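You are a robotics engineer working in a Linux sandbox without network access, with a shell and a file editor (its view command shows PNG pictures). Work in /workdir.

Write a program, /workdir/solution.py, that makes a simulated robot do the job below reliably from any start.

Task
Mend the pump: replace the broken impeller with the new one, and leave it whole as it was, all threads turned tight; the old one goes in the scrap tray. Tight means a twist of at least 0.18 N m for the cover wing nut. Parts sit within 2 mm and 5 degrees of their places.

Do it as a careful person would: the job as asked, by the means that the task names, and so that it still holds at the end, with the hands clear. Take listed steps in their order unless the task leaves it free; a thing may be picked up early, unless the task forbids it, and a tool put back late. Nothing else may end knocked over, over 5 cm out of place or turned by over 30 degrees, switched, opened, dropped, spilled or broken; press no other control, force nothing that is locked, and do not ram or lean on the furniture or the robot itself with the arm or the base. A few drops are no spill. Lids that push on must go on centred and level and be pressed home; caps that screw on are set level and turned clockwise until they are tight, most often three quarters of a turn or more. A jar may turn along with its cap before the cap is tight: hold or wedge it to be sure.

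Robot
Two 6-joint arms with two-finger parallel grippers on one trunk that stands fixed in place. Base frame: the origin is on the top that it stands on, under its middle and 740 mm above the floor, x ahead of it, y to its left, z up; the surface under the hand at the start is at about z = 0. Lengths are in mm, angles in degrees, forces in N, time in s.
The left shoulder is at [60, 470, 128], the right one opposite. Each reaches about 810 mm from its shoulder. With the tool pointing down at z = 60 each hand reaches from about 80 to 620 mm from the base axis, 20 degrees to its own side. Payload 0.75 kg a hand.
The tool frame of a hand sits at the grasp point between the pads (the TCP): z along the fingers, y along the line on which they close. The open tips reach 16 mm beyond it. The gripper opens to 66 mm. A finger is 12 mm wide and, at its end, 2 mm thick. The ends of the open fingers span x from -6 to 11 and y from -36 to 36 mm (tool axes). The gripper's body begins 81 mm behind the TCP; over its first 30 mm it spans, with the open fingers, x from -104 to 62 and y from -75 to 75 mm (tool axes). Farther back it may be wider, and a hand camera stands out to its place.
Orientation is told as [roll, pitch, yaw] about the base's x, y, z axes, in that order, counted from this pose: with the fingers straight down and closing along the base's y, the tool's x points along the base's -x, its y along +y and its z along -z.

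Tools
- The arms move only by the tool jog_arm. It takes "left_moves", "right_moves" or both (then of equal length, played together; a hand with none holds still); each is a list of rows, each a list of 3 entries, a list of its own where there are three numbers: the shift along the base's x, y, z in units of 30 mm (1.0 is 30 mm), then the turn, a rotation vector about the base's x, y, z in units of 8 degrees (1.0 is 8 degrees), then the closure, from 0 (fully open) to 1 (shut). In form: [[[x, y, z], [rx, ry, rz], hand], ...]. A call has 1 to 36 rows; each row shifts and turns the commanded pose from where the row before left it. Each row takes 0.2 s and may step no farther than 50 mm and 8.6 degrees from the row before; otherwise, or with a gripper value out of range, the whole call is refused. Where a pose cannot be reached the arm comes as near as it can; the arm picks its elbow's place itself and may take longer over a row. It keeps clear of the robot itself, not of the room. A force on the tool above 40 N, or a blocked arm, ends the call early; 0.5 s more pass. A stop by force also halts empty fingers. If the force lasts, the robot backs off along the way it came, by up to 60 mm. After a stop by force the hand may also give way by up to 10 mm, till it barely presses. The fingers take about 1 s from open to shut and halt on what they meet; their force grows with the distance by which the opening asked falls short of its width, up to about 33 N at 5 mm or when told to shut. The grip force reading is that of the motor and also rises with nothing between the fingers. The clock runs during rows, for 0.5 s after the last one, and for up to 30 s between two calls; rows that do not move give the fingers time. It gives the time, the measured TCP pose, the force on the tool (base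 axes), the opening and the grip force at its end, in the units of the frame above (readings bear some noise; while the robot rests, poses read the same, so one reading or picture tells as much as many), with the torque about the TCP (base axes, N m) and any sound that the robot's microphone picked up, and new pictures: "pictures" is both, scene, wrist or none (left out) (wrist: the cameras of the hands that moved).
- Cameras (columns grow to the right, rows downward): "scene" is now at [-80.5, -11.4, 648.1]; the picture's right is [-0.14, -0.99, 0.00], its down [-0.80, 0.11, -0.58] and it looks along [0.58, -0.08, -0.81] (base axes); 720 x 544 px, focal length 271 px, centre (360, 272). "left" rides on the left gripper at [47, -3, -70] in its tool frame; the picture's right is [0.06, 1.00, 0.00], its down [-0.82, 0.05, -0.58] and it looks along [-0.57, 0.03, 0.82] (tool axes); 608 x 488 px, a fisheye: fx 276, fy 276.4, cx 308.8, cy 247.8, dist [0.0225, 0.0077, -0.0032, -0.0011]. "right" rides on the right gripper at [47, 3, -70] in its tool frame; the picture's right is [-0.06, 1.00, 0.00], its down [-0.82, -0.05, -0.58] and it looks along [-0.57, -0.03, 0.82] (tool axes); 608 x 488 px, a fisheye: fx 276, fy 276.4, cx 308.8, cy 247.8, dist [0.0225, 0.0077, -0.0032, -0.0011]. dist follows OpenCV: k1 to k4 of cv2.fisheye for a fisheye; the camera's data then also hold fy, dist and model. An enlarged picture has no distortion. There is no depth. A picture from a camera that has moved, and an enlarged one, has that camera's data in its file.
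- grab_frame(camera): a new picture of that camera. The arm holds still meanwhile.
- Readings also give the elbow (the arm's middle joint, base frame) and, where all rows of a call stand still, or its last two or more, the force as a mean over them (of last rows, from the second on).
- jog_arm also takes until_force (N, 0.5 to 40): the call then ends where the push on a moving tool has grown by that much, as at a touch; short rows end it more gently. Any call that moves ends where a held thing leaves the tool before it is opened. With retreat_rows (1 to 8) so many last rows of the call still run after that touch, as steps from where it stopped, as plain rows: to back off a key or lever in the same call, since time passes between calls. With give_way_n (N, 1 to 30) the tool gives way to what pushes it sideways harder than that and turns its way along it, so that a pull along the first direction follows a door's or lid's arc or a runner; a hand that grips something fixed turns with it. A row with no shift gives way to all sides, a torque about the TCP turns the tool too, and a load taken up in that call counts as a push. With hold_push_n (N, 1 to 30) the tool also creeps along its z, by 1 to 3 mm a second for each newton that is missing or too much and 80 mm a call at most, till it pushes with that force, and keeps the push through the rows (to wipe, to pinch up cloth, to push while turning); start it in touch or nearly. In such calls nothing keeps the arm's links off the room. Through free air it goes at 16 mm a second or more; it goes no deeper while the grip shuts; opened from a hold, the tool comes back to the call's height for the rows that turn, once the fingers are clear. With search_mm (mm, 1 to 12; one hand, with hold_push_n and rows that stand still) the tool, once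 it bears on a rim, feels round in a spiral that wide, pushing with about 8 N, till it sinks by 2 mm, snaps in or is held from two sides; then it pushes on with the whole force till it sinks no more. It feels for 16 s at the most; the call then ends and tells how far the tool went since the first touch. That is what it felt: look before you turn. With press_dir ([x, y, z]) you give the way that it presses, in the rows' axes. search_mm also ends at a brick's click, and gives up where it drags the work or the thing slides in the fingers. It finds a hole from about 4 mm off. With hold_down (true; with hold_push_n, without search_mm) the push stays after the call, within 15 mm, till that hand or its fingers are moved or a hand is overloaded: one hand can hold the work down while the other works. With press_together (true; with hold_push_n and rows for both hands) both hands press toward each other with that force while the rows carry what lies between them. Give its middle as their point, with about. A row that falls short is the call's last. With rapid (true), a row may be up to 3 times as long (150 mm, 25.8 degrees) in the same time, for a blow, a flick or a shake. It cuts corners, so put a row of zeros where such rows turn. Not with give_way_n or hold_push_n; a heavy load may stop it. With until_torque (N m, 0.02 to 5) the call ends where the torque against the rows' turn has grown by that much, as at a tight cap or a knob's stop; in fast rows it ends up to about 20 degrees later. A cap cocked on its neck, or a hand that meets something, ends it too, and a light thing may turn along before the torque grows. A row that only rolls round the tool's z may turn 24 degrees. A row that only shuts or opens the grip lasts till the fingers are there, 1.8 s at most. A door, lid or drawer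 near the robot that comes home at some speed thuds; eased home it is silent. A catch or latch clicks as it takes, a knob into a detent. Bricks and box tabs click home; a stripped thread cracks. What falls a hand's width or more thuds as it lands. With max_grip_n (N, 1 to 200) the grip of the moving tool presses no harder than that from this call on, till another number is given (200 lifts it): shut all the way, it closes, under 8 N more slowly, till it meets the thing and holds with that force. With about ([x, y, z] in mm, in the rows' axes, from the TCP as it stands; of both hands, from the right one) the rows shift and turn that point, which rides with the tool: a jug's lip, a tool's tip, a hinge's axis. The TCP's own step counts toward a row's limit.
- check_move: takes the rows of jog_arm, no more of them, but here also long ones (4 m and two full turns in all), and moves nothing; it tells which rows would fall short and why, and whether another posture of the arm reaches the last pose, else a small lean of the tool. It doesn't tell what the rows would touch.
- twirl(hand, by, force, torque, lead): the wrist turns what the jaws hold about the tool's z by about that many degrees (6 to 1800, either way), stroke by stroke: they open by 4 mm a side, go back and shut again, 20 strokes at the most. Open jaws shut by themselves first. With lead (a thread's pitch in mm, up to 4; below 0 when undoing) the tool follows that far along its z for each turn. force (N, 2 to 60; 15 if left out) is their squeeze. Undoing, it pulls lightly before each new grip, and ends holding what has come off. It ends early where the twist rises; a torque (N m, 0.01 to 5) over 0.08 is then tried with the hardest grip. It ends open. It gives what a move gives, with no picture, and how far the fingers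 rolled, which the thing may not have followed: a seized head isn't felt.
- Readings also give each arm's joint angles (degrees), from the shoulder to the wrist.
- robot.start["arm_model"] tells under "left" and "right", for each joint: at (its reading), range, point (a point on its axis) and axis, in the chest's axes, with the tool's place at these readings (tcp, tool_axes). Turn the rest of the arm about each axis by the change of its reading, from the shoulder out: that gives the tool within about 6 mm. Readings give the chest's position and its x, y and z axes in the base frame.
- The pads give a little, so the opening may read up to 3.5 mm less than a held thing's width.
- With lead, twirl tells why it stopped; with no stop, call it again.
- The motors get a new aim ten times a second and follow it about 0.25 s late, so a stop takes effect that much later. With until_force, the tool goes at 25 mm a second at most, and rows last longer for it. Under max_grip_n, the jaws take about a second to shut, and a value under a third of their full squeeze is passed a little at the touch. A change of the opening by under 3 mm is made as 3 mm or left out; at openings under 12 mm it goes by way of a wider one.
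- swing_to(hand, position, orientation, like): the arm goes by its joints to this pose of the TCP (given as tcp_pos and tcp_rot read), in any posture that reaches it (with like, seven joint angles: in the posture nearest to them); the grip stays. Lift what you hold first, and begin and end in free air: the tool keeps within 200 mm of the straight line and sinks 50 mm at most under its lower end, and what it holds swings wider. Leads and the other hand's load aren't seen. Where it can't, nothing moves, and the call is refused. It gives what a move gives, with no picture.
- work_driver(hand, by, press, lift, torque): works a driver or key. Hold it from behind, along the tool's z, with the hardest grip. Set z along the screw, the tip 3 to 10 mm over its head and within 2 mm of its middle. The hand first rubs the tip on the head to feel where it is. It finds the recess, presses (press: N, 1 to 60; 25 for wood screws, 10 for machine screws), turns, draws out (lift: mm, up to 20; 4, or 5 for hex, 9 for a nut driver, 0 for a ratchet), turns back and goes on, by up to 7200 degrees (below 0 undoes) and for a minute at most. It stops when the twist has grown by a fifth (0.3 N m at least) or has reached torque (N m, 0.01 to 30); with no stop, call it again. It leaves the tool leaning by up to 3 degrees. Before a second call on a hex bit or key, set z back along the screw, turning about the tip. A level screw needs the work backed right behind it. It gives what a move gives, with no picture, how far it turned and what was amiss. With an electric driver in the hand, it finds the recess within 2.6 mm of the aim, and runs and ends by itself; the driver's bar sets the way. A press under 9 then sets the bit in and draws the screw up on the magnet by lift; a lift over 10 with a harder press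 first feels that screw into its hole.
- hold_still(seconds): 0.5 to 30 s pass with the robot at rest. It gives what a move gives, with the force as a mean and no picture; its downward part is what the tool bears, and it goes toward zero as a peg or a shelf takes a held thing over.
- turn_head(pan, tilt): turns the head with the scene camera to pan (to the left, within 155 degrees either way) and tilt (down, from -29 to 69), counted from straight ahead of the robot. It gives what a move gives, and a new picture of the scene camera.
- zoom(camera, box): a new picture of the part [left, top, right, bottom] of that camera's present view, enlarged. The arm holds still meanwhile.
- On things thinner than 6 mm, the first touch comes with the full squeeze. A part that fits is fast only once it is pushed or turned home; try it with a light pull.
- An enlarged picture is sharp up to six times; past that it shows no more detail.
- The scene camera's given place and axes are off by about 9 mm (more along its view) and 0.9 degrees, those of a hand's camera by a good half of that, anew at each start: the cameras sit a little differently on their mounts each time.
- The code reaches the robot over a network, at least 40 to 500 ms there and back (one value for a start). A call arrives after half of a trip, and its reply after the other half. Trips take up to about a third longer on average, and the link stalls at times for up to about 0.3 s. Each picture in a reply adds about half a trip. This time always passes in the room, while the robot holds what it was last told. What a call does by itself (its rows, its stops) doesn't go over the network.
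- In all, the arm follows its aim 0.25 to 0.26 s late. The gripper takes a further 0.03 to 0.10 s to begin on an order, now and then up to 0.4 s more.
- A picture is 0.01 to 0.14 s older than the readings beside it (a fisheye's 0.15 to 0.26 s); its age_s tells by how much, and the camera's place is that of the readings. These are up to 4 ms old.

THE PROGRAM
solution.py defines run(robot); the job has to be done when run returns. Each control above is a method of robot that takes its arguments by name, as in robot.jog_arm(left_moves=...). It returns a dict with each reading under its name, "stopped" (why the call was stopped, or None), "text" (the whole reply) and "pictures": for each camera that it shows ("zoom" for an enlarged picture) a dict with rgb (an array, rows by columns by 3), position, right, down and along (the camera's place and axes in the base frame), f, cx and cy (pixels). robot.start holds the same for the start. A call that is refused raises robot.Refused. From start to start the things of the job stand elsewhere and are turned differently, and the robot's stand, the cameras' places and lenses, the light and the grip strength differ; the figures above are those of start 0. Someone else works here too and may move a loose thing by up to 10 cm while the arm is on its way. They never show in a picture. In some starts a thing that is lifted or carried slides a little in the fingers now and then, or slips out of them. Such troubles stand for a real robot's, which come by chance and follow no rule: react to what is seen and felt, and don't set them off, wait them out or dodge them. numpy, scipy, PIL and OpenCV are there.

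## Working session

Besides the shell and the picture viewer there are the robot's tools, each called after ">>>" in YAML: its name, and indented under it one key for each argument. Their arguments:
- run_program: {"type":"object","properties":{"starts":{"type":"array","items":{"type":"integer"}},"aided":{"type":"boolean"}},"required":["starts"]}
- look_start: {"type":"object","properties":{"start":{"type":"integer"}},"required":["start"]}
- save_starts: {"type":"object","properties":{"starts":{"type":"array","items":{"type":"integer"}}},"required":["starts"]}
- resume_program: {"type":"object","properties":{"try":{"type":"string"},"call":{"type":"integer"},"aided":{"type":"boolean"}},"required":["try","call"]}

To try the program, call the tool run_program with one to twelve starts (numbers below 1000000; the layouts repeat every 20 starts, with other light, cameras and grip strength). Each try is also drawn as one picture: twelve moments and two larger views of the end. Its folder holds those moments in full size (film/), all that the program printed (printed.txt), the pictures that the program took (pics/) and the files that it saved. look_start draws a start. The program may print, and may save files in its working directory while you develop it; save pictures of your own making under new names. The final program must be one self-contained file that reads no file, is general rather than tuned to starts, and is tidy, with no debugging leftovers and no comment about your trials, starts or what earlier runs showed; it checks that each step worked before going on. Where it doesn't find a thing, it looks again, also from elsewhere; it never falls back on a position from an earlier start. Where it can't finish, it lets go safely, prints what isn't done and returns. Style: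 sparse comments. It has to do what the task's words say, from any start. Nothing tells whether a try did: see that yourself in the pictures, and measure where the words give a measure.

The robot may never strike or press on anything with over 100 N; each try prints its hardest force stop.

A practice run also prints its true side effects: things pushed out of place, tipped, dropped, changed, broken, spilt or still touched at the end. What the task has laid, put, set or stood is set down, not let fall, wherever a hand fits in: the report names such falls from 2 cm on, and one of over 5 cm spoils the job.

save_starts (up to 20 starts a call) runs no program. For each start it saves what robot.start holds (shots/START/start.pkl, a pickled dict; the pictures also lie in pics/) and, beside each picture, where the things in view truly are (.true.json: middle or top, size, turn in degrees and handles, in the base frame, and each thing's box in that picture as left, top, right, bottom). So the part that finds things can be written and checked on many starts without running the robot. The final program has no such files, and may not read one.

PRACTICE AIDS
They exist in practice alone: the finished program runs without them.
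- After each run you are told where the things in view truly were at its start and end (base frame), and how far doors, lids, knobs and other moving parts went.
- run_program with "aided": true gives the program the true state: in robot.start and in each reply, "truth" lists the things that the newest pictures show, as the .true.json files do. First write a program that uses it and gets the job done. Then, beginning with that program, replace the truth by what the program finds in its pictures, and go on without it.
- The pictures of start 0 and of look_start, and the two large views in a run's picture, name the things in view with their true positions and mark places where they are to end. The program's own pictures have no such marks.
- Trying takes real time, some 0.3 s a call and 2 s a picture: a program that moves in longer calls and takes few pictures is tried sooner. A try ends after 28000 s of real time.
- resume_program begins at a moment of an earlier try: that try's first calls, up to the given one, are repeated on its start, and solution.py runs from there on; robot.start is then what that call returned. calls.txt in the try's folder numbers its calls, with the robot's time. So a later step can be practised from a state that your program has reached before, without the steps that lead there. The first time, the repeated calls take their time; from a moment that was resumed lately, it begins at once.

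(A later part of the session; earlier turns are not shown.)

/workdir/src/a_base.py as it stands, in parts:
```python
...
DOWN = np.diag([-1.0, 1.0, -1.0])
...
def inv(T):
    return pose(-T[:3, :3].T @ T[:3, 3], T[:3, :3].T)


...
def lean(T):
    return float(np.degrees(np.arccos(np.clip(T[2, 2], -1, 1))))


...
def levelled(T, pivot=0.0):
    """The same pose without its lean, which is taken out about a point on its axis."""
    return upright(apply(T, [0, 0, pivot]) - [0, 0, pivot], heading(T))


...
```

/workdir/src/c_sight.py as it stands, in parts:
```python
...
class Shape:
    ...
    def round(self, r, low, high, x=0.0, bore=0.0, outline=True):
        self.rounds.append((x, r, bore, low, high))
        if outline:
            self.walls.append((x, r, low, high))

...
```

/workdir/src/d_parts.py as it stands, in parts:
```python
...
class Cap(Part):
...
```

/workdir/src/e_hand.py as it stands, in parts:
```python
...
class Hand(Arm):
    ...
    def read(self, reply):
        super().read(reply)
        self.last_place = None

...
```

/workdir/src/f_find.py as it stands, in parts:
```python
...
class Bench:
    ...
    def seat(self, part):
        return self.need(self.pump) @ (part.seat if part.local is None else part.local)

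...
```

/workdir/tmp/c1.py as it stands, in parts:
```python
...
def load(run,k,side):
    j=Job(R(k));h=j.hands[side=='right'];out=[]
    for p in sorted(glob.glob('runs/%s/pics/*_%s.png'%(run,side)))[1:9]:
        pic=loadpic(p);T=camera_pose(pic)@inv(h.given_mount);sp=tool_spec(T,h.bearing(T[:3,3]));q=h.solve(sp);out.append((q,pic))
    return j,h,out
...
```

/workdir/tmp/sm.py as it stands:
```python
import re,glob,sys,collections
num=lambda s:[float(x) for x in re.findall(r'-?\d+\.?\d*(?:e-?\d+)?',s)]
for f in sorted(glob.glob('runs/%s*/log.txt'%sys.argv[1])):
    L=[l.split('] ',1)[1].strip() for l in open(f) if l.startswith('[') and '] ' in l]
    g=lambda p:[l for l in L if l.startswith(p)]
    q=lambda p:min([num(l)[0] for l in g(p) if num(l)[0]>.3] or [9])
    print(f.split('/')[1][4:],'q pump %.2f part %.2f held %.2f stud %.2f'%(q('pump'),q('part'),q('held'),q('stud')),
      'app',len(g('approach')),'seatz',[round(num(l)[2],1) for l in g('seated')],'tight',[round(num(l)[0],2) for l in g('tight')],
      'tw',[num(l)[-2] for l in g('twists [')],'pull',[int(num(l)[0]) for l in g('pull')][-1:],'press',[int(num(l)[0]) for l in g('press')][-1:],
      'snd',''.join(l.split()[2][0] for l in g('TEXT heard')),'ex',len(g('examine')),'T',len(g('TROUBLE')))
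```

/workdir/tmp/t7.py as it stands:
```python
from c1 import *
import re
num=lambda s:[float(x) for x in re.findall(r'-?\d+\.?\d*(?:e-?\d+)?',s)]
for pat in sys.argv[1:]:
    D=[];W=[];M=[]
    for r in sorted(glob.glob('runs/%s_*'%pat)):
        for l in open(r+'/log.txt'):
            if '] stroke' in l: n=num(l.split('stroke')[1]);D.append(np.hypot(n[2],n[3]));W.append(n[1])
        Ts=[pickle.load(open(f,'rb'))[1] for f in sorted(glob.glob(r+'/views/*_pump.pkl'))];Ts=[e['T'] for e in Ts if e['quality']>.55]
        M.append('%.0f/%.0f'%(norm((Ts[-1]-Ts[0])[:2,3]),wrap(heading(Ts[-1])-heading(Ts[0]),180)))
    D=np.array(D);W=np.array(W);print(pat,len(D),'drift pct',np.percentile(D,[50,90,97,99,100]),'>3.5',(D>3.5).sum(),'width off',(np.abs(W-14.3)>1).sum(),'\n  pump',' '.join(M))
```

>>> run_program:
  starts: [88,89,90,91,92,93,94,95,96,98,99,105]

```text
start 88: the program ran to its end; ended at 1083 s after 824 calls; force stops 0; side effects: none; picture: runs/045_start88/film.png
truly, at the start (base frame, mm): drain pump middle [243.0, -28.0, 59.0], turned -86.0 degrees; new impeller middle [376.0, -234.0, 16.0], turned -91.0 degrees; lint screen middle [234.0, -29.0, 112.0], turned -86.0 degrees; pump cover middle [234.0, -29.0, 125.0], turned -86.0 degrees; cover wing nut middle [231.0, 31.0, 120.0], turned -86.0 degrees; cover wing nut middle [238.0, -89.0, 120.0], turned -86.0 degrees; scrap tray top [328.0, 195.0, 4.0], turned -114.0 degrees; scrap tray middle [328.0, 195.0, 18.0], turned -114.0 degrees; blue parts tray middle [331.0, -283.0, 8.0], turned -91.0 degrees; drain pump leaflet middle [579.0, -70.0, 133.0], turned -86.0 degrees; yellow t-shirt middle [436.0, 437.0, 34.0], its own corners (two of the hem, then the upper outer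 ends) [[437.0, 368.0, 2.0], [437.0, 424.0, 1.0], [530.0, 465.0, 1.0], [355.0, 378.0, 5.0]], the middle of its top edge [442.0, 528.0, 2.0], 21% lying open
truly, at the end (base frame, mm): drain pump middle [243.0, -29.0, 59.0], turned -87.0 degrees; lint screen middle [234.0, -30.0, 112.0], turned -87.0 degrees; pump cover middle [235.0, -30.0, 125.0], turned -87.0 degrees; cover wing nut middle [231.0, 31.0, 120.0], turned 52.0 degrees; cover wing nut middle [238.0, -89.0, 120.0], turned 28.0 degrees; broken impeller middle [330.0, 194.0, 16.0], turned -65.0 degrees; scrap tray top [328.0, 195.0, 4.0], turned -114.0 degrees; blue parts tray middle [331.0, -283.0, 8.0], turned -91.0 degrees; yellow t-shirt middle [436.0, 437.0, 34.0], its own corners (two of the hem, then the upper outer ends) [[437.0, 368.0, 2.0], [437.0, 424.0, 1.0], [530.0, 465.0, 1.0], [355.0, 378.0, 5.0]], the middle of its top edge [442.0, 528.0, 2.0], 21% lying open; scrap tray middle [328.0, 195.0, 18.0], turned -114.0 degrees; drain pump leaflet middle [579.0, -70.0, 133.0], turned -86.0 degrees

start 89: the program ran to its end; ended at 1079 s after 832 calls; force stops 0; side effects: none; picture: runs/045_start89/film.png
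truly, at the start (base frame, mm): drain pump middle [259.0, -21.0, 59.0], turned -115.0 degrees; new impeller middle [385.0, -256.0, 16.0], turned -93.0 degrees; lint screen middle [250.0, -17.0, 112.0], turned -115.0 degrees; pump cover middle [250.0, -17.0, 125.0], turned -115.0 degrees; cover wing nut middle [276.0, 37.0, 120.0], turned -115.0 degrees; cover wing nut middle [225.0, -72.0, 120.0], turned -115.0 degrees; scrap tray top [368.0, 182.0, 4.0], turned -101.0 degrees; scrap tray middle [368.0, 182.0, 18.0], turned -101.0 degrees; blue parts tray middle [337.0, -304.0, 8.0], turned -93.0 degrees; drain pump leaflet middle [582.0, -6.0, 133.0], turned -93.0 degrees; yellow t-shirt middle [437.0, 436.0, 34.0], its own corners (two of the hem, then the upper outer ends) [[437.0, 367.0, 2.0], [437.0, 424.0, 1.0], [530.0, 465.0, 1.0], [355.0, 377.0, 5.0]], the middle of its top edge [442.0, 527.0, 2.0], 21% lying open
truly, at the end (base frame, mm): drain pump middle [259.0, -18.0, 59.0], turned -114.0 degrees; lint screen middle [251.0, -14.0, 112.0], turned -114.0 degrees; pump cover middle [252.0, -14.0, 125.0], turned -114.0 degrees; cover wing nut middle [275.0, 41.0, 120.0], turned 80.0 degrees; cover wing nut middle [227.0, -69.0, 120.0], turned 30.0 degrees; broken impeller middle [369.0, 182.0, 16.0], turned -90.0 degrees; scrap tray top [368.0, 182.0, 4.0], turned -101.0 degrees; blue parts tray middle [337.0, -304.0, 8.0], turned -93.0 degrees; yellow t-shirt middle [437.0, 436.0, 34.0], its own corners (two of the hem, then the upper outer ends) [[437.0, 367.0, 2.0], [437.0, 424.0, 1.0], [530.0, 465.0, 1.0], [355.0, 377.0, 5.0]], the middle of its top edge [442.0, 527.0, 2.0], 21% lying open; scrap tray middle [368.0, 182.0, 18.0], turned -101.0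 degrees
Trouble: the new impeller is not where it was

start 90: the program ran to its end; ended at 1468 s after 969 calls; force stops 0; side effects: none; picture: runs/045_start90/film.png
truly, at the start (base frame, mm): drain pump middle [175.0, 42.0, 59.0], turned -95.0 degrees; new impeller middle [323.0, -207.0, 16.0], turned -87.0 degrees; pump cover middle [166.0, 43.0, 125.0], turned -95.0 degrees; cover wing nut middle [172.0, 103.0, 120.0], turned -95.0 degrees; cover wing nut middle [161.0, -17.0, 120.0], turned -95.0 degrees; scrap tray top [260.0, 248.0, 4.0], turned -98.0 degrees; yellow t-shirt middle [387.0, 486.0, 34.0], its own corners (two of the hem, then the upper outer ends) [[387.0, 417.0, 2.0], [387.0, 474.0, 1.0], [480.0, 515.0, 1.0], [305.0, 427.0, 5.0]], the middle of its top edge [392.0, 577.0, 2.0], 21% lying open; scrap tray middle [260.0, 248.0, 18.0], turned -98.0 degrees; blue parts tray middle [281.0, -259.0, 8.0], turned -87.0 degrees
truly, at the end (base frame, mm): drain pump middle [176.0, 41.0, 59.0], turned -97.0 degrees; lint screen middle [167.0, 42.0, 112.0], turned -97.0 degrees; pump cover middle [166.0, 43.0, 125.0], turned -97.0 degrees; cover wing nut middle [174.0, 102.0, 120.0], turned 72.0 degrees; cover wing nut middle [160.0, -18.0, 120.0], turned 38.0 degrees; broken impeller middle [262.0, 248.0, 16.0], turned -68.0 degrees; scrap tray top [262.0, 248.0, 4.0], turned -98.0 degrees; scrap tray middle [262.0, 248.0, 18.0], turned -98.0 degrees; blue parts tray middle [281.0, -259.0, 8.0], turned -87.0 degrees; yellow t-shirt middle [387.0, 486.0, 34.0], its own corners (two of the hem, then the upper outer ends) [[387.0, 417.0, 2.0], [387.0, 474.0, 1.0], [480.0, 515.0, 1.0], [305.0, 427.0, 5.0]], the middle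 of its top edge [392.0, 577.0, 2.0], 21% lying open; drain pump leaflet middle [523.0, -93.0, 133.0], turned -93.0 degrees

start 91: the program ran to its end; ended at 1131 s after 810 calls; force stops 0; side effects: none; picture: runs/045_start91/film.png
truly, at the start (base frame, mm): drain pump middle [273.0, 4.0, 59.0], turned -115.0 degrees; new impeller middle [381.0, -225.0, 16.0], turned -90.0 degrees; lint screen middle [264.0, 8.0, 112.0], turned -115.0 degrees; pump cover middle [264.0, 8.0, 125.0], turned -115.0 degrees; cover wing nut middle [290.0, 62.0, 120.0], turned -115.0 degrees; cover wing nut middle [239.0, -46.0, 120.0], turned -115.0 degrees; scrap tray top [325.0, 196.0, 4.0], turned -82.0 degrees; scrap tray middle [325.0, 196.0, 18.0], turned -82.0 degrees; blue parts tray middle [336.0, -275.0, 8.0], turned -90.0 degrees; drain pump leaflet middle [563.0, -36.0, 133.0], turned -90.0 degrees; yellow t-shirt middle [436.0, 437.0, 34.0], its own corners (two of the hem, then the upper outer ends) [[437.0, 368.0, 2.0], [437.0, 424.0, 1.0], [530.0, 465.0, 1.0], [355.0, 378.0, 5.0]], the middle of its top edge [442.0, 528.0, 2.0], 21% lying open
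truly, at the end (base frame, mm): drain pump middle [273.0, 3.0, 59.0], turned -116.0 degrees; lint screen middle [265.0, 8.0, 112.0], turned -116.0 degrees; pump cover middle [265.0, 7.0, 125.0], turned -116.0 degrees; cover wing nut middle [291.0, 61.0, 120.0], turned 80.0 degrees; cover wing nut middle [239.0, -47.0, 120.0], turned 27.0 degrees; broken impeller middle [325.0, 193.0, 16.0], turned -96.0 degrees; scrap tray top [325.0, 196.0, 4.0], turned -82.0 degrees; blue parts tray middle [336.0, -275.0, 8.0], turned -90.0 degrees; scrap tray middle [325.0, 196.0, 18.0], turned -82.0 degrees; yellow t-shirt middle [436.0, 437.0, 34.0], its own corners (two of the hem, then the upper outer ends) [[437.0, 368.0, 2.0], [437.0, 424.0, 1.0], [530.0, 465.0, 1.0], [355.0, 378.0, 5.0]], the middle of its top edge [442.0, 528.0, 2.0], 21% lying open

start 92: the program ran to its end; ended at 1235 s after 840 calls; force stops 0; side effects: none; picture: runs/045_start92/film.png
truly, at the start (base frame, mm): drain pump middle [252.0, -51.0, 59.0], turned -127.0 degrees; new impeller middle [376.0, -250.0, 16.0], turned -92.0 degrees; lint screen middle [244.0, -45.0, 112.0], turned -127.0 degrees; pump cover middle [244.0, -45.0, 125.0], turned -127.0 degrees; cover wing nut middle [280.0, 3.0, 120.0], turned -127.0 degrees; cover wing nut middle [208.0, -93.0, 120.0], turned -127.0 degrees; scrap tray top [304.0, 158.0, 4.0], turned -67.0 degrees; scrap tray middle [304.0, 158.0, 18.0], turned -67.0 degrees; blue parts tray middle [329.0, -299.0, 8.0], turned -92.0 degrees; drain pump leaflet middle [595.0, -69.0, 133.0], turned -89.0 degrees; yellow t-shirt middle [436.0, 437.0, 34.0], its own corners (two of the hem, then the upper outer ends) [[437.0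, 368.0, 2.0], [437.0, 424.0, 1.0], [530.0, 465.0, 1.0], [355.0, 378.0, 5.0]], the middle of its top edge [442.0, 528.0, 2.0], 21% lying open
truly, at the end (base frame, mm): drain pump middle [250.0, -47.0, 59.0], turned -125.0 degrees; lint screen middle [243.0, -41.0, 112.0], turned -125.0 degrees; pump cover middle [243.0, -41.0, 125.0], turned -125.0 degrees; cover wing nut middle [277.0, 7.0, 120.0], turned 79.0 degrees; cover wing nut middle [208.0, -90.0, 120.0], turned 59.0 degrees; broken impeller middle [306.0, 158.0, 16.0], turned -106.0 degrees; scrap tray top [304.0, 158.0, 4.0], turned -67.0 degrees; blue parts tray middle [329.0, -299.0, 8.0], turned -92.0 degrees; yellow t-shirt middle [436.0, 437.0, 34.0], its own corners (two of the hem, then the upper outer ends) [[437.0, 368.0, 2.0], [437.0, 424.0, 1.0], [530.0, 465.0, 1.0], [355.0, 378.0, 5.0]], the middle of its top edge [442.0, 528.0, 2.0], 21% lying open; scrap tray middle [304.0, 158.0, 18.0], turned -67.0 degrees

start 93: the program ran to its end; ended at 1281 s after 839 calls; force stops 0; side effects: none; picture: runs/045_start93/film.png
truly, at the start (base frame, mm): drain pump middle [302.0, -36.0, 59.0], turned -99.0 degrees; new impeller middle [380.0, -250.0, 16.0], turned -90.0 degrees; lint screen middle [293.0, -35.0, 112.0], turned -99.0 degrees; pump cover middle [293.0, -35.0, 125.0], turned -99.0 degrees; cover wing nut middle [302.0, 24.0, 120.0], turned -99.0 degrees; cover wing nut middle [283.0, -94.0, 120.0], turned -99.0 degrees; scrap tray top [331.0, 180.0, 4.0], turned -73.0 degrees; scrap tray middle [331.0, 180.0, 18.0], turned -73.0 degrees; blue parts tray middle [335.0, -300.0, 8.0], turned -90.0 degrees; drain pump leaflet middle [569.0, -127.0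, 133.0], turned -87.0 degrees; yellow t-shirt middle [437.0, 436.0, 34.0], its own corners (two of the hem, then the upper outer ends) [[437.0, 367.0, 2.0], [437.0, 424.0, 1.0], [530.0, 465.0, 1.0], [355.0, 377.0, 5.0]], the middle of its top edge [442.0, 527.0, 2.0], 21% lying open
truly, at the end (base frame, mm): drain pump middle [306.0, -35.0, 59.0], turned -98.0 degrees; lint screen middle [296.0, -35.0, 112.0], turned -98.0 degrees; pump cover middle [297.0, -34.0, 125.0], turned -98.0 degrees; cover wing nut middle [305.0, 26.0, 120.0], turned 80.0 degrees; cover wing nut middle [289.0, -93.0, 120.0], turned 18.0 degrees; broken impeller middle [331.0, 180.0, 16.0], turned -79.0 degrees; scrap tray top [331.0, 180.0, 4.0], turned -73.0 degrees; blue parts tray middle [335.0, -300.0, 8.0], turned -90.0 degrees; yellow t-shirt middle [437.0, 436.0, 34.0], its own corners (two of the hem, then the upper outer ends) [[437.0, 367.0, 2.0], [437.0, 424.0, 1.0], [530.0, 465.0, 1.0], [355.0, 377.0, 5.0]], the middle of its top edge [442.0, 527.0, 2.0], 21% lying open; scrap tray middle [331.0, 180.0, 18.0], turned -73.0 degrees; drain pump leaflet middle [569.0, -127.0, 133.0], turned -87.0 degrees

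start 94: the program ran to its end; ended at 1397 s after 859 calls; force stops 0; side effects: none; picture: runs/045_start94/film.png
truly, at the start (base frame, mm): drain pump middle [267.0, -35.0, 59.0], turned -65.0 degrees; new impeller middle [398.0, -256.0, 16.0], turned -82.0 degrees; lint screen middle [259.0, -39.0, 112.0], turned -65.0 degrees; pump cover middle [259.0, -39.0, 125.0], turned -65.0 degrees; cover wing nut middle [233.0, 15.0, 120.0], turned -65.0 degrees; cover wing nut middle [284.0, -93.0, 120.0], turned -65.0 degrees; scrap tray top [313.0, 196.0, 4.0], turned -88.0 degrees; scrap tray middle [313.0, 196.0, 18.0], turned -88.0 degrees; drain pump leaflet middle [578.0, 68.0, 133.0], turned -91.0 degrees; blue parts tray middle [360.0, -312.0, 8.0], turned -82.0 degrees; yellow t-shirt middle [436.0, 437.0, 34.0], its own corners (two of the hem, then the upper outer ends) [[437.0, 368.0, 2.0], [437.0, 424.0, 1.0], [530.0, 465.0, 1.0], [355.0, 378.0, 5.0]], the middle of its top edge [442.0, 528.0, 2.0], 21% lying open
truly, at the end (base frame, mm): drain pump middle [269.0, -33.0, 59.0], turned -63.0 degrees; lint screen middle [261.0, -37.0, 112.0], turned -63.0 degrees; pump cover middle [261.0, -38.0, 125.0], turned -63.0 degrees; cover wing nut middle [234.0, 16.0, 120.0], turned 74.0 degrees; cover wing nut middle [288.0, -91.0, 120.0], turned 13.0 degrees; broken impeller middle [313.0, 195.0, 16.0], turned -41.0 degrees; scrap tray top [313.0, 196.0, 4.0], turned -88.0 degrees; blue parts tray middle [363.0, -314.0, 8.0], turned -82.0 degrees; scrap tray middle [313.0, 196.0, 18.0], turned -88.0 degrees; yellow t-shirt middle [436.0, 437.0, 34.0], its own corners (two of the hem, then the upper outer ends) [[437.0, 368.0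, 2.0], [437.0, 424.0, 1.0], [530.0, 465.0, 1.0], [355.0, 378.0, 5.0]], the middle of its top edge [442.0, 528.0, 2.0], 21% lying open
Trouble: the cover is not where it was

start 95: the program ran to its end; ended at 1098 s after 851 calls; force stops 0; side effects: none; picture: runs/045_start95/film.png
truly, at the start (base frame, mm): drain pump middle [287.0, 57.0, 59.0], turned -138.0 degrees; new impeller middle [368.0, -194.0, 16.0], turned -88.0 degrees; pump cover middle [281.0, 64.0, 125.0], turned -138.0 degrees; cover wing nut middle [326.0, 104.0, 120.0], turned -138.0 degrees; cover wing nut middle [237.0, 24.0, 120.0], turned -138.0 degrees; scrap tray top [366.0, 245.0, 4.0], turned -89.0 degrees; scrap tray middle [366.0, 245.0, 18.0], turned -89.0 degrees; yellow t-shirt middle [437.0, 486.0, 34.0], its own corners (two of the hem, then the upper outer ends) [[437.0, 417.0, 2.0], [437.0, 474.0, 1.0], [530.0, 515.0, 1.0], [355.0, 427.0, 5.0]], the middle of its top edge [442.0, 577.0, 2.0], 21% lying open; blue parts tray middle [324.0, -246.0, 8.0], turned -88.0 degrees; drain pump leaflet middle [577.0, -48.0, 133.0], turned -85.0 degrees
truly, at the end (base frame, mm): drain pump middle [284.0, 59.0, 59.0], turned -143.0 degrees; lint screen middle [279.0, 66.0, 112.0], turned -142.0 degrees; pump cover middle [278.0, 66.0, 125.0], turned -142.0 degrees; cover wing nut middle [327.0, 103.0, 120.0], turned 76.0 degrees; cover wing nut middle [231.0, 30.0, 120.0], turned 69.0 degrees; broken impeller middle [367.0, 243.0, 16.0], turned -114.0 degrees; scrap tray top [366.0, 245.0, 4.0], turned -89.0 degrees; blue parts tray middle [324.0, -246.0, 8.0], turned -88.0 degrees; scrap tray middle [366.0, 245.0, 18.0], turned -89.0 degrees;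 yellow t-shirt middle [437.0, 486.0, 34.0], its own corners (two of the hem, then the upper outer ends) [[437.0, 417.0, 2.0], [437.0, 474.0, 1.0], [530.0, 515.0, 1.0], [355.0, 427.0, 5.0]], the middle of its top edge [442.0, 577.0, 2.0], 21% lying open

start 96: the program ran to its end; ended at 1034 s after 585 calls; force stops 2, the hardest at 42 N; side effects: none; picture: runs/045_start96/film.png
truly, at the start (base frame, mm): drain pump middle [292.0, -62.0, 59.0], turned -96.0 degrees; new impeller middle [328.0, -251.0, 16.0], turned -77.0 degrees; lint screen middle [284.0, -62.0, 112.0], turned -96.0 degrees; pump cover middle [284.0, -62.0, 125.0], turned -96.0 degrees; cover wing nut middle [289.0, -2.0, 120.0], turned -96.0 degrees; cover wing nut middle [278.0, -121.0, 120.0], turned -96.0 degrees; scrap tray top [256.0, 140.0, 4.0], turned -97.0 degrees; scrap tray middle [256.0, 140.0, 18.0], turned -97.0 degrees; drain pump leaflet middle [549.0, -3.0, 133.0], turned -89.0 degrees; blue parts tray middle [296.0, -310.0, 8.0], turned -77.0 degrees; yellow t-shirt middle [386.0, 437.0, 34.0], its own corners (two of the hem, then the upper outer ends) [[387.0, 368.0, 2.0], [387.0, 424.0, 1.0], [480.0, 465.0, 1.0], [305.0, 378.0, 5.0]], the middle of its top edge [392.0, 528.0, 2.0], 21% lying open
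truly, at the end (base frame, mm): drain pump middle [290.0, -103.0, 67.0], turned -96.0 degrees; new impeller middle [280.0, -101.0, 80.0], turned -36.0 degrees; lint screen middle [104.0, 84.0, 12.0], turned -95.0 degrees; pump cover middle [106.0, -144.0, 20.0], turned -9.0 degrees; shaft cap middle [-10.0, -187.0, 7.0], turned 79.0 degrees; cover wing nut middle [138.0, -263.0, 10.0], turned -127.0 degrees; cover wing nut middle [33.0, -251.0, 10.0], turned -85.0 degrees; broken impeller middle [257.0, 140.0, 16.0], turned -55.0 degrees; scrap tray top [256.0, 140.0, 4.0], turned -97.0 degrees; blue parts tray middle [297.0, -314.0, 8.0], turned -77.0 degrees; yellow t-shirt middle [386.0, 437.0, 34.0], its own corners (two of the hem, then the upper outer ends) [[387.0, 368.0, 2.0], [387.0, 424.0, 1.0], [480.0, 465.0, 1.0], [305.0, 378.0, 5.0]], the middle of its top edge [392.0, 528.0, 2.0], 21% lying open; scrap tray middle [256.0, 140.0, 18.0], turned -97.0 degrees
Trouble: the new impeller is not where it was
Trouble: stopped (right hand): the force on the tool passed its limit at 42 N (the readings are from after the stop); the commanded pose is now the measured one
Trouble: the pump is not where it was
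Trouble: stopped in row 5 (right hand): the force on the tool passed its limit at 40 N (the readings are from after the stop); the commanded pose is now the measured one
Trouble: the pump is not where it was
Trouble: the pump is not where it was
Not done: fit the red cap

start 98: the program ran to its end; ended at 1315 s after 918 calls; force stops 0; side effects: none; picture: runs/045_start98/film.png
truly, at the start (base frame, mm): drain pump middle [363.0, -10.0, 59.0], turned -130.0 degrees; new impeller middle [382.0, -234.0, 16.0], turned -102.0 degrees; lint screen middle [356.0, -4.0, 112.0], turned -130.0 degrees; pump cover middle [356.0, -4.0, 125.0], turned -130.0 degrees; cover wing nut middle [395.0, 42.0, 120.0], turned -130.0 degrees; cover wing nut middle [318.0, -50.0, 120.0], turned -130.0 degrees; scrap tray top [366.0, 195.0, 4.0], turned -87.0 degrees; scrap tray middle [366.0, 195.0, 18.0], turned -87.0 degrees; blue parts tray middle [328.0, -274.0, 8.0], turned -102.0 degrees; drain pump leaflet middle [597.0, 27.0, 133.0], turned -89.0 degrees; yellow t-shirt middle [436.0, 437.0, 34.0], its own corners (two of the hem, then the upper outer ends) [[437.0, 368.0, 2.0], [437.0, 424.0, 1.0], [530.0, 465.0, 1.0], [355.0, 378.0, 5.0]], the middle of its top edge [442.0, 528.0, 2.0], 21% lying open
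truly, at the end (base frame, mm): drain pump middle [361.0, -1.0, 59.0], turned -124.0 degrees; lint screen middle [354.0, 4.0, 112.0], turned -125.0 degrees; pump cover middle [354.0, 5.0, 125.0], turned -125.0 degrees; cover wing nut middle [388.0, 54.0, 120.0], turned 79.0 degrees; cover wing nut middle [320.0, -45.0, 120.0], turned 25.0 degrees; broken impeller middle [366.0, 196.0, 16.0], turned -80.0 degrees; scrap tray top [366.0, 195.0, 4.0], turned -87.0 degrees; blue parts tray middle [328.0, -274.0, 8.0], turned -102.0 degrees; yellow t-shirt middle [436.0, 437.0, 34.0], its own corners (two of the hem, then the upper outer ends) [[437.0, 368.0, 2.0], [437.0, 424.0, 1.0], [530.0, 465.0, 1.0], [355.0, 378.0, 5.0]], the middle of its top edge [442.0, 528.0, 2.0], 21% lying open; scrap tray middle [366.0, 195.0, 18.0], turned -87.0 degrees
Trouble: the new impeller is not where it was

start 99: the program ran to its end; ended at 1023 s after 816 calls; force stops 0; side effects: none; picture: runs/045_start99/film.png
truly, at the start (base frame, mm): drain pump middle [242.0, 56.0, 59.0], turned -42.0 degrees; new impeller middle [380.0, -150.0, 16.0], turned -90.0 degrees; lint screen middle [236.0, 49.0, 112.0], turned -42.0 degrees; pump cover middle [236.0, 49.0, 125.0], turned -42.0 degrees; cover wing nut middle [192.0, 89.0, 120.0], turned -42.0 degrees; cover wing nut middle [281.0, 9.0, 120.0], turned -42.0 degrees; scrap tray top [310.0, 297.0, 4.0], turned -88.0 degrees; blue parts tray middle [335.0, -200.0, 8.0], turned -90.0 degrees; scrap tray middle [310.0, 297.0, 18.0], turned -88.0 degrees; drain pump leaflet middle [565.0, 130.0, 133.0], turned -88.0 degrees; yellow t-shirt middle [436.0, 537.0, 34.0], its own corners (two of the hem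, then the upper outer ends) [[437.0, 468.0, 2.0], [437.0, 524.0, 1.0], [530.0, 565.0, 1.0], [355.0, 478.0, 5.0]], the middle of its top edge [442.0, 628.0, 2.0], 21% lying open
truly, at the end (base frame, mm): drain pump middle [245.0, 59.0, 59.0], turned -45.0 degrees; lint screen middle [238.0, 53.0, 112.0], turned -45.0 degrees; pump cover middle [238.0, 53.0, 125.0], turned -45.0 degrees; cover wing nut middle [197.0, 95.0, 120.0], turned 71.0 degrees; cover wing nut middle [281.0, 10.0, 120.0], turned 77.0 degrees; broken impeller middle [312.0, 297.0, 16.0], turned -12.0 degrees; scrap tray top [312.0, 297.0, 4.0], turned -89.0 degrees; scrap tray middle [312.0, 297.0, 18.0], turned -89.0 degrees; blue parts tray middle [335.0, -200.0, 8.0], turned -90.0 degrees; yellow t-shirt middle [436.0, 537.0, 34.0], its own corners (two of the hem, then the upper outer ends) [[437.0, 468.0, 2.0], [437.0, 524.0, 1.0], [530.0, 565.0, 1.0], [355.0, 478.0, 5.0]], the middle of its top edge [442.0, 628.0, 2.0], 21% lying open; drain pump leaflet middle [565.0, 130.0, 133.0], turned -88.0 degrees

start 105: the program ran to its end; ended at 1241 s after 858 calls; force stops 0; side effects: none; picture: runs/045_start105/film.png
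truly, at the start (base frame, mm): drain pump middle [347.0, 42.0, 59.0], turned -97.0 degrees; new impeller middle [395.0, -167.0, 16.0], turned -93.0 degrees; pump cover middle [338.0, 43.0, 125.0], turned -97.0 degrees; cover wing nut middle [345.0, 103.0, 120.0], turned -97.0 degrees; cover wing nut middle [331.0, -16.0, 120.0], turned -97.0 degrees; scrap tray top [340.0, 240.0, 4.0], turned -104.0 degrees; scrap tray middle [340.0, 240.0, 18.0], turned -104.0 degrees; blue parts tray middle [348.0, -215.0, 8.0], turned -93.0 degrees; drain pump leaflet middle [591.0, 1.0, 133.0], turned -90.0 degrees; yellow t-shirt middle [436.0, 487.0, 34.0], its own corners (two of the hem, then the upper outer ends) [[437.0, 418.0, 2.0], [437.0, 474.0, 1.0], [530.0, 515.0, 1.0], [355.0, 428.0, 5.0]], the middle of its top edge [442.0, 578.0, 2.0], 21% lying open
truly, at the end (base frame, mm): drain pump middle [349.0, 46.0, 59.0], turned -94.0 degrees; lint screen middle [339.0, 47.0, 112.0], turned -94.0 degrees; pump cover middle [339.0, 47.0, 125.0], turned -94.0 degrees; cover wing nut middle [344.0, 107.0, 120.0], turned 91.0 degrees; cover wing nut middle [336.0, -13.0, 120.0], turned 24.0 degrees; broken impeller middle [340.0, 240.0, 16.0], turned -79.0 degrees; scrap tray top [340.0, 240.0, 4.0], turned -104.0 degrees; scrap tray middle [340.0, 240.0, 18.0], turned -104.0 degrees; blue parts tray middle [348.0, -215.0, 8.0], turned -93.0 degrees; yellow t-shirt middle [436.0, 487.0, 34.0], its own corners (two of the hem, then the upper outer ends) [[437.0, 418.0, 2.0], [437.0, 474.0, 1.0], [530.0, 515.0, 1.0], [355.0, 428.0, 5.0]], the middle of its top edge [442.0, 578.0, 2.0], 21% lying open
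```

```bash
cd /workdir; python3 tmp/sm.py 045; python3 tmp/t7.py 045; ./lg 045_start96 0 100000 "trim |crept|examine|settled|stroke|part wing|tug" | grep -A75 "STEP 6" | cut -c1-190
```

```text
start105 q pump 0.64 part 0.64 held 0.81 stud 0.84 app 6 seatz [0.8, 0.6, -0.4, -0.6] tight [0.01, 0.01] tw [0.41, 0.4] pull [13] press [14] snd ps ex 24 T 0
start88 q pump 0.70 part 0.79 held 0.76 stud 0.88 app 6 seatz [0.8, 0.5, -0.4, -0.7] tight [0.01, 0.0] tw [0.42, 0.37] pull [13] press [14] snd ps ex 3 T 0
start89 q pump 0.67 part 0.78 held 0.81 stud 0.80 app 6 seatz [0.7, 0.6, 0.4, -0.1] tight [0.01, 0.0] tw [0.45, 0.35] pull [9] press [10] snd ps ex 4 T 1
start90 q pump 0.67 part 0.79 held 0.79 stud 0.88 app 6 seatz [0.8, 0.8, -0.8, -0.3] tight [0.01, 0.01] tw [0.41, 0.4] pull [13] press [14] snd ps ex 170 T 0
start91 q pump 0.73 part 0.82 held 0.77 stud 0.87 app 6 seatz [0.8, 0.3, -0.3, 0.1] tight [0.01, 0.03] tw [0.4, 0.39] pull [9] press [10] snd ps ex 3 T 0
start92 q pump 0.72 part 0.85 held 0.78 stud 0.89 app 6 seatz [0.9, 0.8, -0.4, -0.0] tight [-0.01, 0.01] tw [0.42, 0.37] pull [9] press [10] snd ps ex 3 T 0
start93 q pump 0.75 part 0.80 held 0.78 stud 0.87 app 6 seatz [0.6, 0.5, -0.1, 0.2] tight [-0.04, 0.02] tw [0.36, 0.42] pull [13] press [18] snd ps ex 3 T 0
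start94 q pump 0.73 part 0.86 held 0.81 stud 0.89 app 6 seatz [0.8, 0.5, -0.5, 0.2] tight [0.01, -0.01] tw [0.43, 0.35] pull [13] press [18] snd ps ex 6 T 1
start95 q pump 0.63 part 0.55 held 0.74 stud 0.78 app 6 seatz [0.8, 0.3, -0.4, -0.4] tight [0.0, 0.0] tw [0.4, 0.41] pull [13] press [18] snd ps ex 5 T 0
start96 q pump 0.32 part 0.84 held 0.75 stud 9.00 app 2 seatz [0.9] tight [] tw [] pull [13] press [30] snd psp ex 9 T 6
start98 q pump 0.66 part 0.85 held 0.82 stud 0.86 app 6 seatz [0.9, 0.8, -0.2, 0.4] tight [-0.01, 0.01] tw [0.47, 0.39] pull [1] press [10] snd ps ex 4 T 1
start99 q pump 0.68 part 0.79 held 0.80 stud 0.90 app 6 seatz [1.0, 0.3, -0.3, -0.4] tight [0.01, 0.01] tw [0.37, 0.4] pull [13] press [10] snd ps ex 3 T 0
045 553 drift pct [0.5  1.44 2.11 2.57 4.07] >3.5 1 width off 0 
  pump 3/1 2/1 3/0 1/0 1/-0 3/0 5/1 3/2 2/-5 2/-1 4/2 4/-2
[397 720] STEP 6 put the broken impeller in the scrap tray wall 1281
[399 725] pump 0.76 [-0.13 0.13 0.38 -0.04 -0.06 0.11]
[405 735] grip broken impeller 15.8 [-0.6 -0.67 -1.34 -0.28 0.21 0.09] 0
[411 744] held broken impeller 0.83 [-0.03 0.27 -0.27 -0.03 -0.32 -3.49] width 15.8
[414 749] lay broken impeller [-0.23 0.23 0.16 0.16 -0.09 0.22]
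[418 754] part broken impeller 0.87 [0.26 0.32 -0.22 0.25 -0.16 0.03]
[421 767] part broken impeller 0.86 [-0.31 0.51 1.41 -0.47 -0.19 0.93]
[429 779] grip broken impeller 16.8 [-0.21 0.12 -0.13 -0.01 -0.04 -0.04] 3
[432 782] held broken impeller 0.75 [0.19 -0.03 0.05 -0.11 -0.53 -0.02] width 16.8
[434 788] tray 1.0 [1.65 -1.13 0.5 -0.14 -0.23 -0.52]
[436 791] held broken impeller 0.89 [0.1 -0.05 -0.14 0.05 0.04 0.05] width 16.8
[439 796] lay broken impeller [0.28 0.15 0.53 -0.04 0.01 -0.07]
[443 800] part broken impeller 0.91 [0.04 0.28 -0.19 -0.33 -0.19 -0.04]
[443 800] STEP 7 fit the new impeller wall 1381
[446 810] part new impeller 0.06 [-1.24 -4.84 0.32 -0.12 -0.18 -0.23]
[446 810] TROUBLE the new impeller is not where it was
[461 834] part new impeller 0.84 [-0.38 2.77 2.6 0.29 -0.31 -0.03]
[466 842] grip new impeller 15.9 [0.09 -0.11 0.08 0.06 0.09 0.34] 0
[469 845] held new impeller 0.87 [0.13 -0.09 0.12 0.01 -0.42 -0.22] width 15.9
[471 852] held new impeller 0.89 [-0.22 0.05 0.26 -0.22 -0.17 -0.13] width 15.9
[472 852] pump 0.81 [0.03 0.26 0.85 0.04 -0.37 -0.37]
[488 874] approach new impeller 1 1.57 11 [0.21 0.42 30.12 -0.38 0.38 -0.36] [-0.6 -0.7 5.7]
[489 876] push 3 -2.88 [1.7 3.4 3.7] 15.9 [279.79 -62.49 119.2 -1.3 0.52 80.6]
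[492 879] down [0.44 -0.58 -0.12 -0.26 0.11 -0.08] [0.6 1.4 10.7]
[496 884] part new impeller 0.9 [0.19 -0.5 0.22 0.19 0.02 1.43]
[497 884] pump 0.74 [-0.03 -0.38 -0.68 -0.06 -0.15 0.21]
[497 884] seated new impeller [-0.1 -0.24 0.9 0.05 -0.18 1.13] 1.13
[497 884] STEP 8 fit the red cap wall 1491
[499 891] part red cap 0.89 [0.46 1.79 0.87 0.01 -0.11 -6.52]
[505 900] grip red cap 16.4 [-0.49 -0.67 -0.64 -0.14 0.2 -0.19] 0
[508 903] held red cap 0.88 [0.86 0.39 -1.51 -0.06 -0.27 0.17] width 16.4
[510 908] held red cap 0.98 [0.05 0.02 -0.03 -0.12 0.48 -0.05] width 16.4
[511 908] pump 0.77 [-0.01 0.03 0.89 -0.08 -0.27 0.05]
[516 918] approach red cap 1 0.58 0 [-0. -0.26 3.53 -0.83 0.27 0.07] [-2.1 -3.7 0.1]
[517 919] press 10 [280.66 -63.69 101.52 -1.2 0.45 60.22] [2.9 4.7 13.4] 16.2
[518 920] press 14 [280.92 -63.34 100.21 -1.2 0.45 60.22] [0.5 -1.6 17.9] 15.9
[519 921] press 18 [281.01 -63.34 100.11 -1.21 0.45 60.22] [0.1 1. 24.4] 15.9
[520 922] press 22 [281.02 -63.42 100.11 -1.21 0.45 60.22] [2.3 5.4 31.] 15.9
[521 924] press 26 [281.03 -63.41 100.09 -1.19 0.44 60.22] [3.9 6.4 37.8] 15.9
[522 925] press 30 [281.03 -63.41 100.09 -1.19 0.44 60.22] [-1.7 -0.7 35.6] 15.9
[523 926] STOPPED swing_to stopped (right hand): the force on the tool passed its limit at 42 N (the readings are from after the stop); the commanded pose is now the meas
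[523 926] TROUBLE stopped (right hand): the force on the tool passed its limit at 42 N (the readings are from after the stop); the commanded pose is now the measured one
[525 929] TEXT heard: snap snap
[532 937] held red cap 0.95 [0.06 -0.08 -0.85 0.44 -0.28 -0.27] width 15.9
[534 940] held red cap 0.93 [0.16 -0.03 -0.02 0.32 0.72 -0.07] width 15.9
[535 940] pump 0.21 [-4.77 13.94 0.13 -0.09 0.23 2.75]
[535 940] TROUBLE the pump is not where it was
[542 952] STOPPED jog_arm stopped in row 5 (right hand): the force on the tool passed its limit at 40 N (the readings are from after the stop); the commanded pose is now 
[542 952] TEXT heard: pop pop
[542 952] TROUBLE stopped in row 5 (right hand): the force on the tool passed its limit at 40 N (the readings are from after the stop); the commanded pose is now the meas
[554 967] held red cap 0.91 [0.26 0.14 -2.01 -2.29 -5.06 0.62] width 15.9
[556 978] held red cap 0.95 [0.03 0.11 -0.05 -0.4 -0.48 -2.08] width 15.9
[557 978] pump 0.34 [-0.86 0.69 -2.52 -1.79 0.02 -0.45]
[557 978] TROUBLE the pump is not where it was
[566 991] held red cap 0.93 [-0.08 0.03 0.15 0.05 0.28 0.35] width 15.9
[568 1002] held red cap 0.96 [0.09 -0.02 -0.15 0.07 -0.29 0.44] width 15.9
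[569 1002] pump 0.32 [-2.47 -0.22 0.41 -0.15 -0.31 -3.07]
[569 1002] TROUBLE the pump is not where it was
[577 1018] held red cap 0.92 [-0.02 -0.05 0.04 0.21 0.25 1.19] width 15.9
[580 1023] lay red cap [-0.06 0.48 0.04 0.12 -0.09 -0.07]
[584 1027] part red cap 0.91 [1.02 0.56 -0.76 0.18 -0.11 -0.01]
[585 1033] END wall 1740
```

View /workdir/runs/045_start96/film.png

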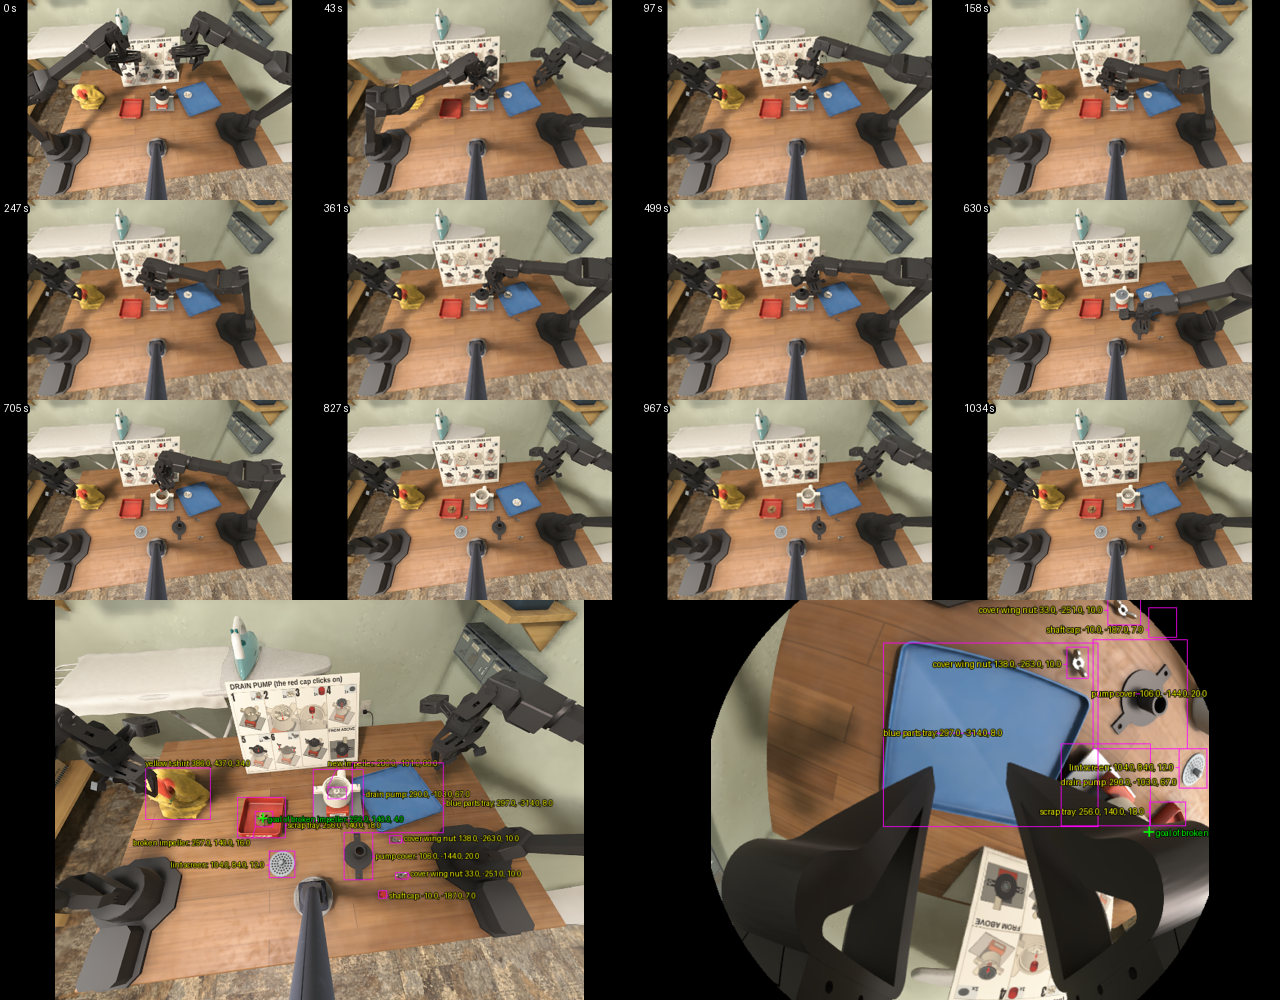

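```bash
cd /workdir; cat > tmp/k2.py <<'EOF'
from c1 import *
import re
num=lambda s:[float(x) for x in re.findall(r'-?\d+\.?\d*(?:e-?\d+)?',s)]
cap=Cap()
for r in sorted(glob.glob('runs/04[45]_*')+glob.glob('runs/03[68]_*')):
    L=open(r+'/log.txt').read().split('\n')
    ia=[i for i,l in enumerate(L) if 'approach red cap' in l]
    if not ia: continue
    i=ia[0]; n=int(L[i][1:].split()[0])
    hv=[f for f in sorted(glob.glob(r+'/views/*_held.pkl')) if int(f.split('/')[-1][:4])<n][-1]
    pv=[f for f in sorted(glob.glob(r+'/views/*_pump.pkl')) if int(f.split('/')[-1][:4])<n][-1]
    e=pickle.load(open(hv,'rb'))[1]; g=inv(e['tool'])@e['T']; P=levelled(pickle.load(open(pv,'rb'))[1]['T'],105)
    goal=P@cap.seat@inv(g)
    pr=[num(l.split('] press')[1]) for l in L[i:i+14] if '] press' in l]
    pl=[num(l.split('] pull')[1])[0] for l in L if '] pull' in l and 'aside' not in l]
    print(r[5:].ljust(13),'tipz %.1f'%(g[2,3]-15.5),'lean %.1f'%lean(DOWN@g[:3,:3]),'z-goal',[round(p[3]-goal[2,3],1) for p in pr],'F',[int(p[9]) for p in pr],'xy',np.round(np.array(pr[-1][1:3])-goal[:2,3],1),'lean',np.round(np.array(pr[-1][4:6]),1),'w',pr[-1][-1],'pull',pl[-1])
EOF
python3 tmp/k2.py
```

```text
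Traceback (most recent call last):
  File "/workdir/tmp/k2.py", line 12, in <module>
    e=pickle.load(open(hv,'rb'))[1]; g=inv(e['tool'])@e['T']; P=levelled(pickle.load(open(pv,'rb'))[1]['T'],105)
                                           ~^^^^^^^^
KeyError: 'tool'
```

```bash
cd /workdir; sed -i "s/+glob.glob('runs\/03\[68\]_\*')/+glob.glob('runs\/038_*')/; s/e=pickle.load(open(hv,'rb'))\[1\]; g=/e=pickle.load(open(hv,'rb'))[1]\n    if 'tool' not in e: continue\n    g=/" tmp/k2.py; python3 tmp/k2.py
```

```text
038_start54   tipz 3.6 lean 0.6 z-goal [np.float64(0.2), np.float64(0.1), np.float64(-0.7)] F [15, 18, 24] xy [-0.3  5.6] lean [ 0.1 -0.6] w 17.0 pull 13.0
038_start55   tipz 3.5 lean 0.1 z-goal [np.float64(0.9), np.float64(0.0)] F [14, 25] xy [ 0.1 -6.1] lean [0.3 0. ] w 16.5 pull 9.0
038_start56   tipz 3.2 lean 0.0 z-goal [np.float64(-0.4)] F [12] xy [0.4 5.4] lean [-0.4  0.2] w 16.7 pull 13.0
038_start57   tipz 2.9 lean 0.1 z-goal [np.float64(-0.5)] F [13] xy [0.9 4.3] lean [-0.5  0.4] w 16.7 pull 9.0
038_start58   tipz 3.9 lean 0.3 z-goal [np.float64(0.9), np.float64(-0.2)] F [17, 22] xy [0.1 5.2] lean [-0.4  0.1] w 16.5 pull 13.0
038_start59   tipz 3.0 lean 0.5 z-goal [np.float64(0.4), np.float64(-0.6)] F [15, 24] xy [-0.2 -4.7] lean [0.4 0.7] w 16.4 pull 9.0
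038_start60   tipz 3.3 lean 0.2 z-goal [np.float64(0.8), np.float64(0.6), np.float64(-0.3)] F [15, 24, 18] xy [ 0.1 -5.6] lean [ 0.2 -0. ] w 16.9 pull 13.0
038_start61   tipz 4.0 lean 0.1 z-goal [np.float64(0.2), np.float64(-0.6)] F [11, 14] xy [0.1 5.5] lean [-0.6  0.4] w 16.7 pull 9.0
038_start62   tipz 2.9 lean 0.3 z-goal [np.float64(0.8), np.float64(-0.3)] F [19, 16] xy [0.4 5. ] lean [-0.6  0.3] w 16.5 pull 13.0
038_start65   tipz 2.7 lean 0.3 z-goal [np.float64(0.9), np.float64(-0.2)] F [14, 24] xy [ 0.2 -4.4] lean [0.2 0.2] w 16.5 pull 13.0
038_start66   tipz 4.2 lean 1.1 z-goal [np.float64(1.1), np.float64(0.9), np.float64(-0.1)] F [18, 23, 19] xy [1.1 4.8] lean [ 0.7 -0.5] w 17.0 pull 13.0
038_start75   tipz 3.1 lean 0.4 z-goal [np.float64(0.5), np.float64(-0.4)] F [17, 23] xy [ 0.1 -4.2] lean [0.4 0.5] w 16.5 pull 9.0
044_start121  tipz 2.8 lean 0.1 z-goal [np.float64(-0.3)] F [22] xy [0.1 5.5] lean [-0.5  0.2] w 16.6 pull 9.0
044_start137  tipz 2.1 lean 0.4 z-goal [np.float64(-1.0), np.float64(-2.0)] F [19, 23] xy [0.2 3.9] lean [-0.4 -0. ] w 16.5 pull 13.0
045_start105  tipz 3.4 lean 0.4 z-goal [np.float64(1.0), np.float64(-0.2)] F [16, 16] xy [ 0.1 -5.4] lean [0.3 0.2] w 16.5 pull 13.0
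045_start88   tipz 2.9 lean 0.1 z-goal [np.float64(-0.4), np.float64(-1.4)] F [13, 18] xy [-0.3  5.2] lean [-1.1  0.1] w 16.6 pull 13.0
045_start89   tipz 2.4 lean 0.1 z-goal [np.float64(-0.4)] F [13] xy [-0.3  4.7] lean [-0.9  0.2] w 17.1 pull 9.0
045_start90   tipz 3.4 lean 0.4 z-goal [np.float64(1.1), np.float64(0.1)] F [12, 23] xy [ 0.2 -5.7] lean [1.1 0.4] w 16.8 pull 13.0
045_start91   tipz 2.6 lean 0.0 z-goal [np.float64(-0.2)] F [15] xy [ 0.3 -4.2] lean [0.6 0.3] w 17.0 pull 9.0
045_start92   tipz 2.4 lean 0.2 z-goal [np.float64(-0.3)] F [17] xy [0.1 6.1] lean [-0.2 -0. ] w 16.8 pull 9.0
045_start93   tipz 3.7 lean 0.2 z-goal [np.float64(0.6), np.float64(0.5), np.float64(-0.5)] F [17, 20, 25] xy [0.6 7.8] lean [-0.1  0.2] w 16.6 pull 13.0
045_start94   tipz 3.7 lean 0.4 z-goal [np.float64(0.8), np.float64(0.8), np.float64(-0.5)] F [19, 19, 19] xy [-0.   7.1] lean [-0.4 -0.1] w 17.0 pull 13.0
045_start95   tipz 3.5 lean 0.4 z-goal [np.float64(0.5), np.float64(0.6), np.float64(-0.2)] F [19, 23, 26] xy [ 0.7 -6.1] lean [0.9 0.6] w 16.7 pull 13.0
045_start96   tipz 0.8 lean 0.0 z-goal [np.float64(0.3), np.float64(-1.0), np.float64(-1.1), np.float64(-1.1), np.float64(-1.1), np.float64(-1.1)] F [13, 17, 24, 31, 37, 35] xy [0. 5.] lean [-1.2  0.4] w 15.9 pull 13.0
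045_start98   tipz 2.6 lean 0.4 z-goal [np.float64(-0.5)] F [12] xy [0.  5.4] lean [-0.3  0.2] w 16.5 pull 9.0
045_start99   tipz 3.2 lean 0.2 z-goal [np.float64(0.0)] F [17] xy [ 0.8 -5.9] lean [0.8 0.5] w 16.6 pull 13.0
```

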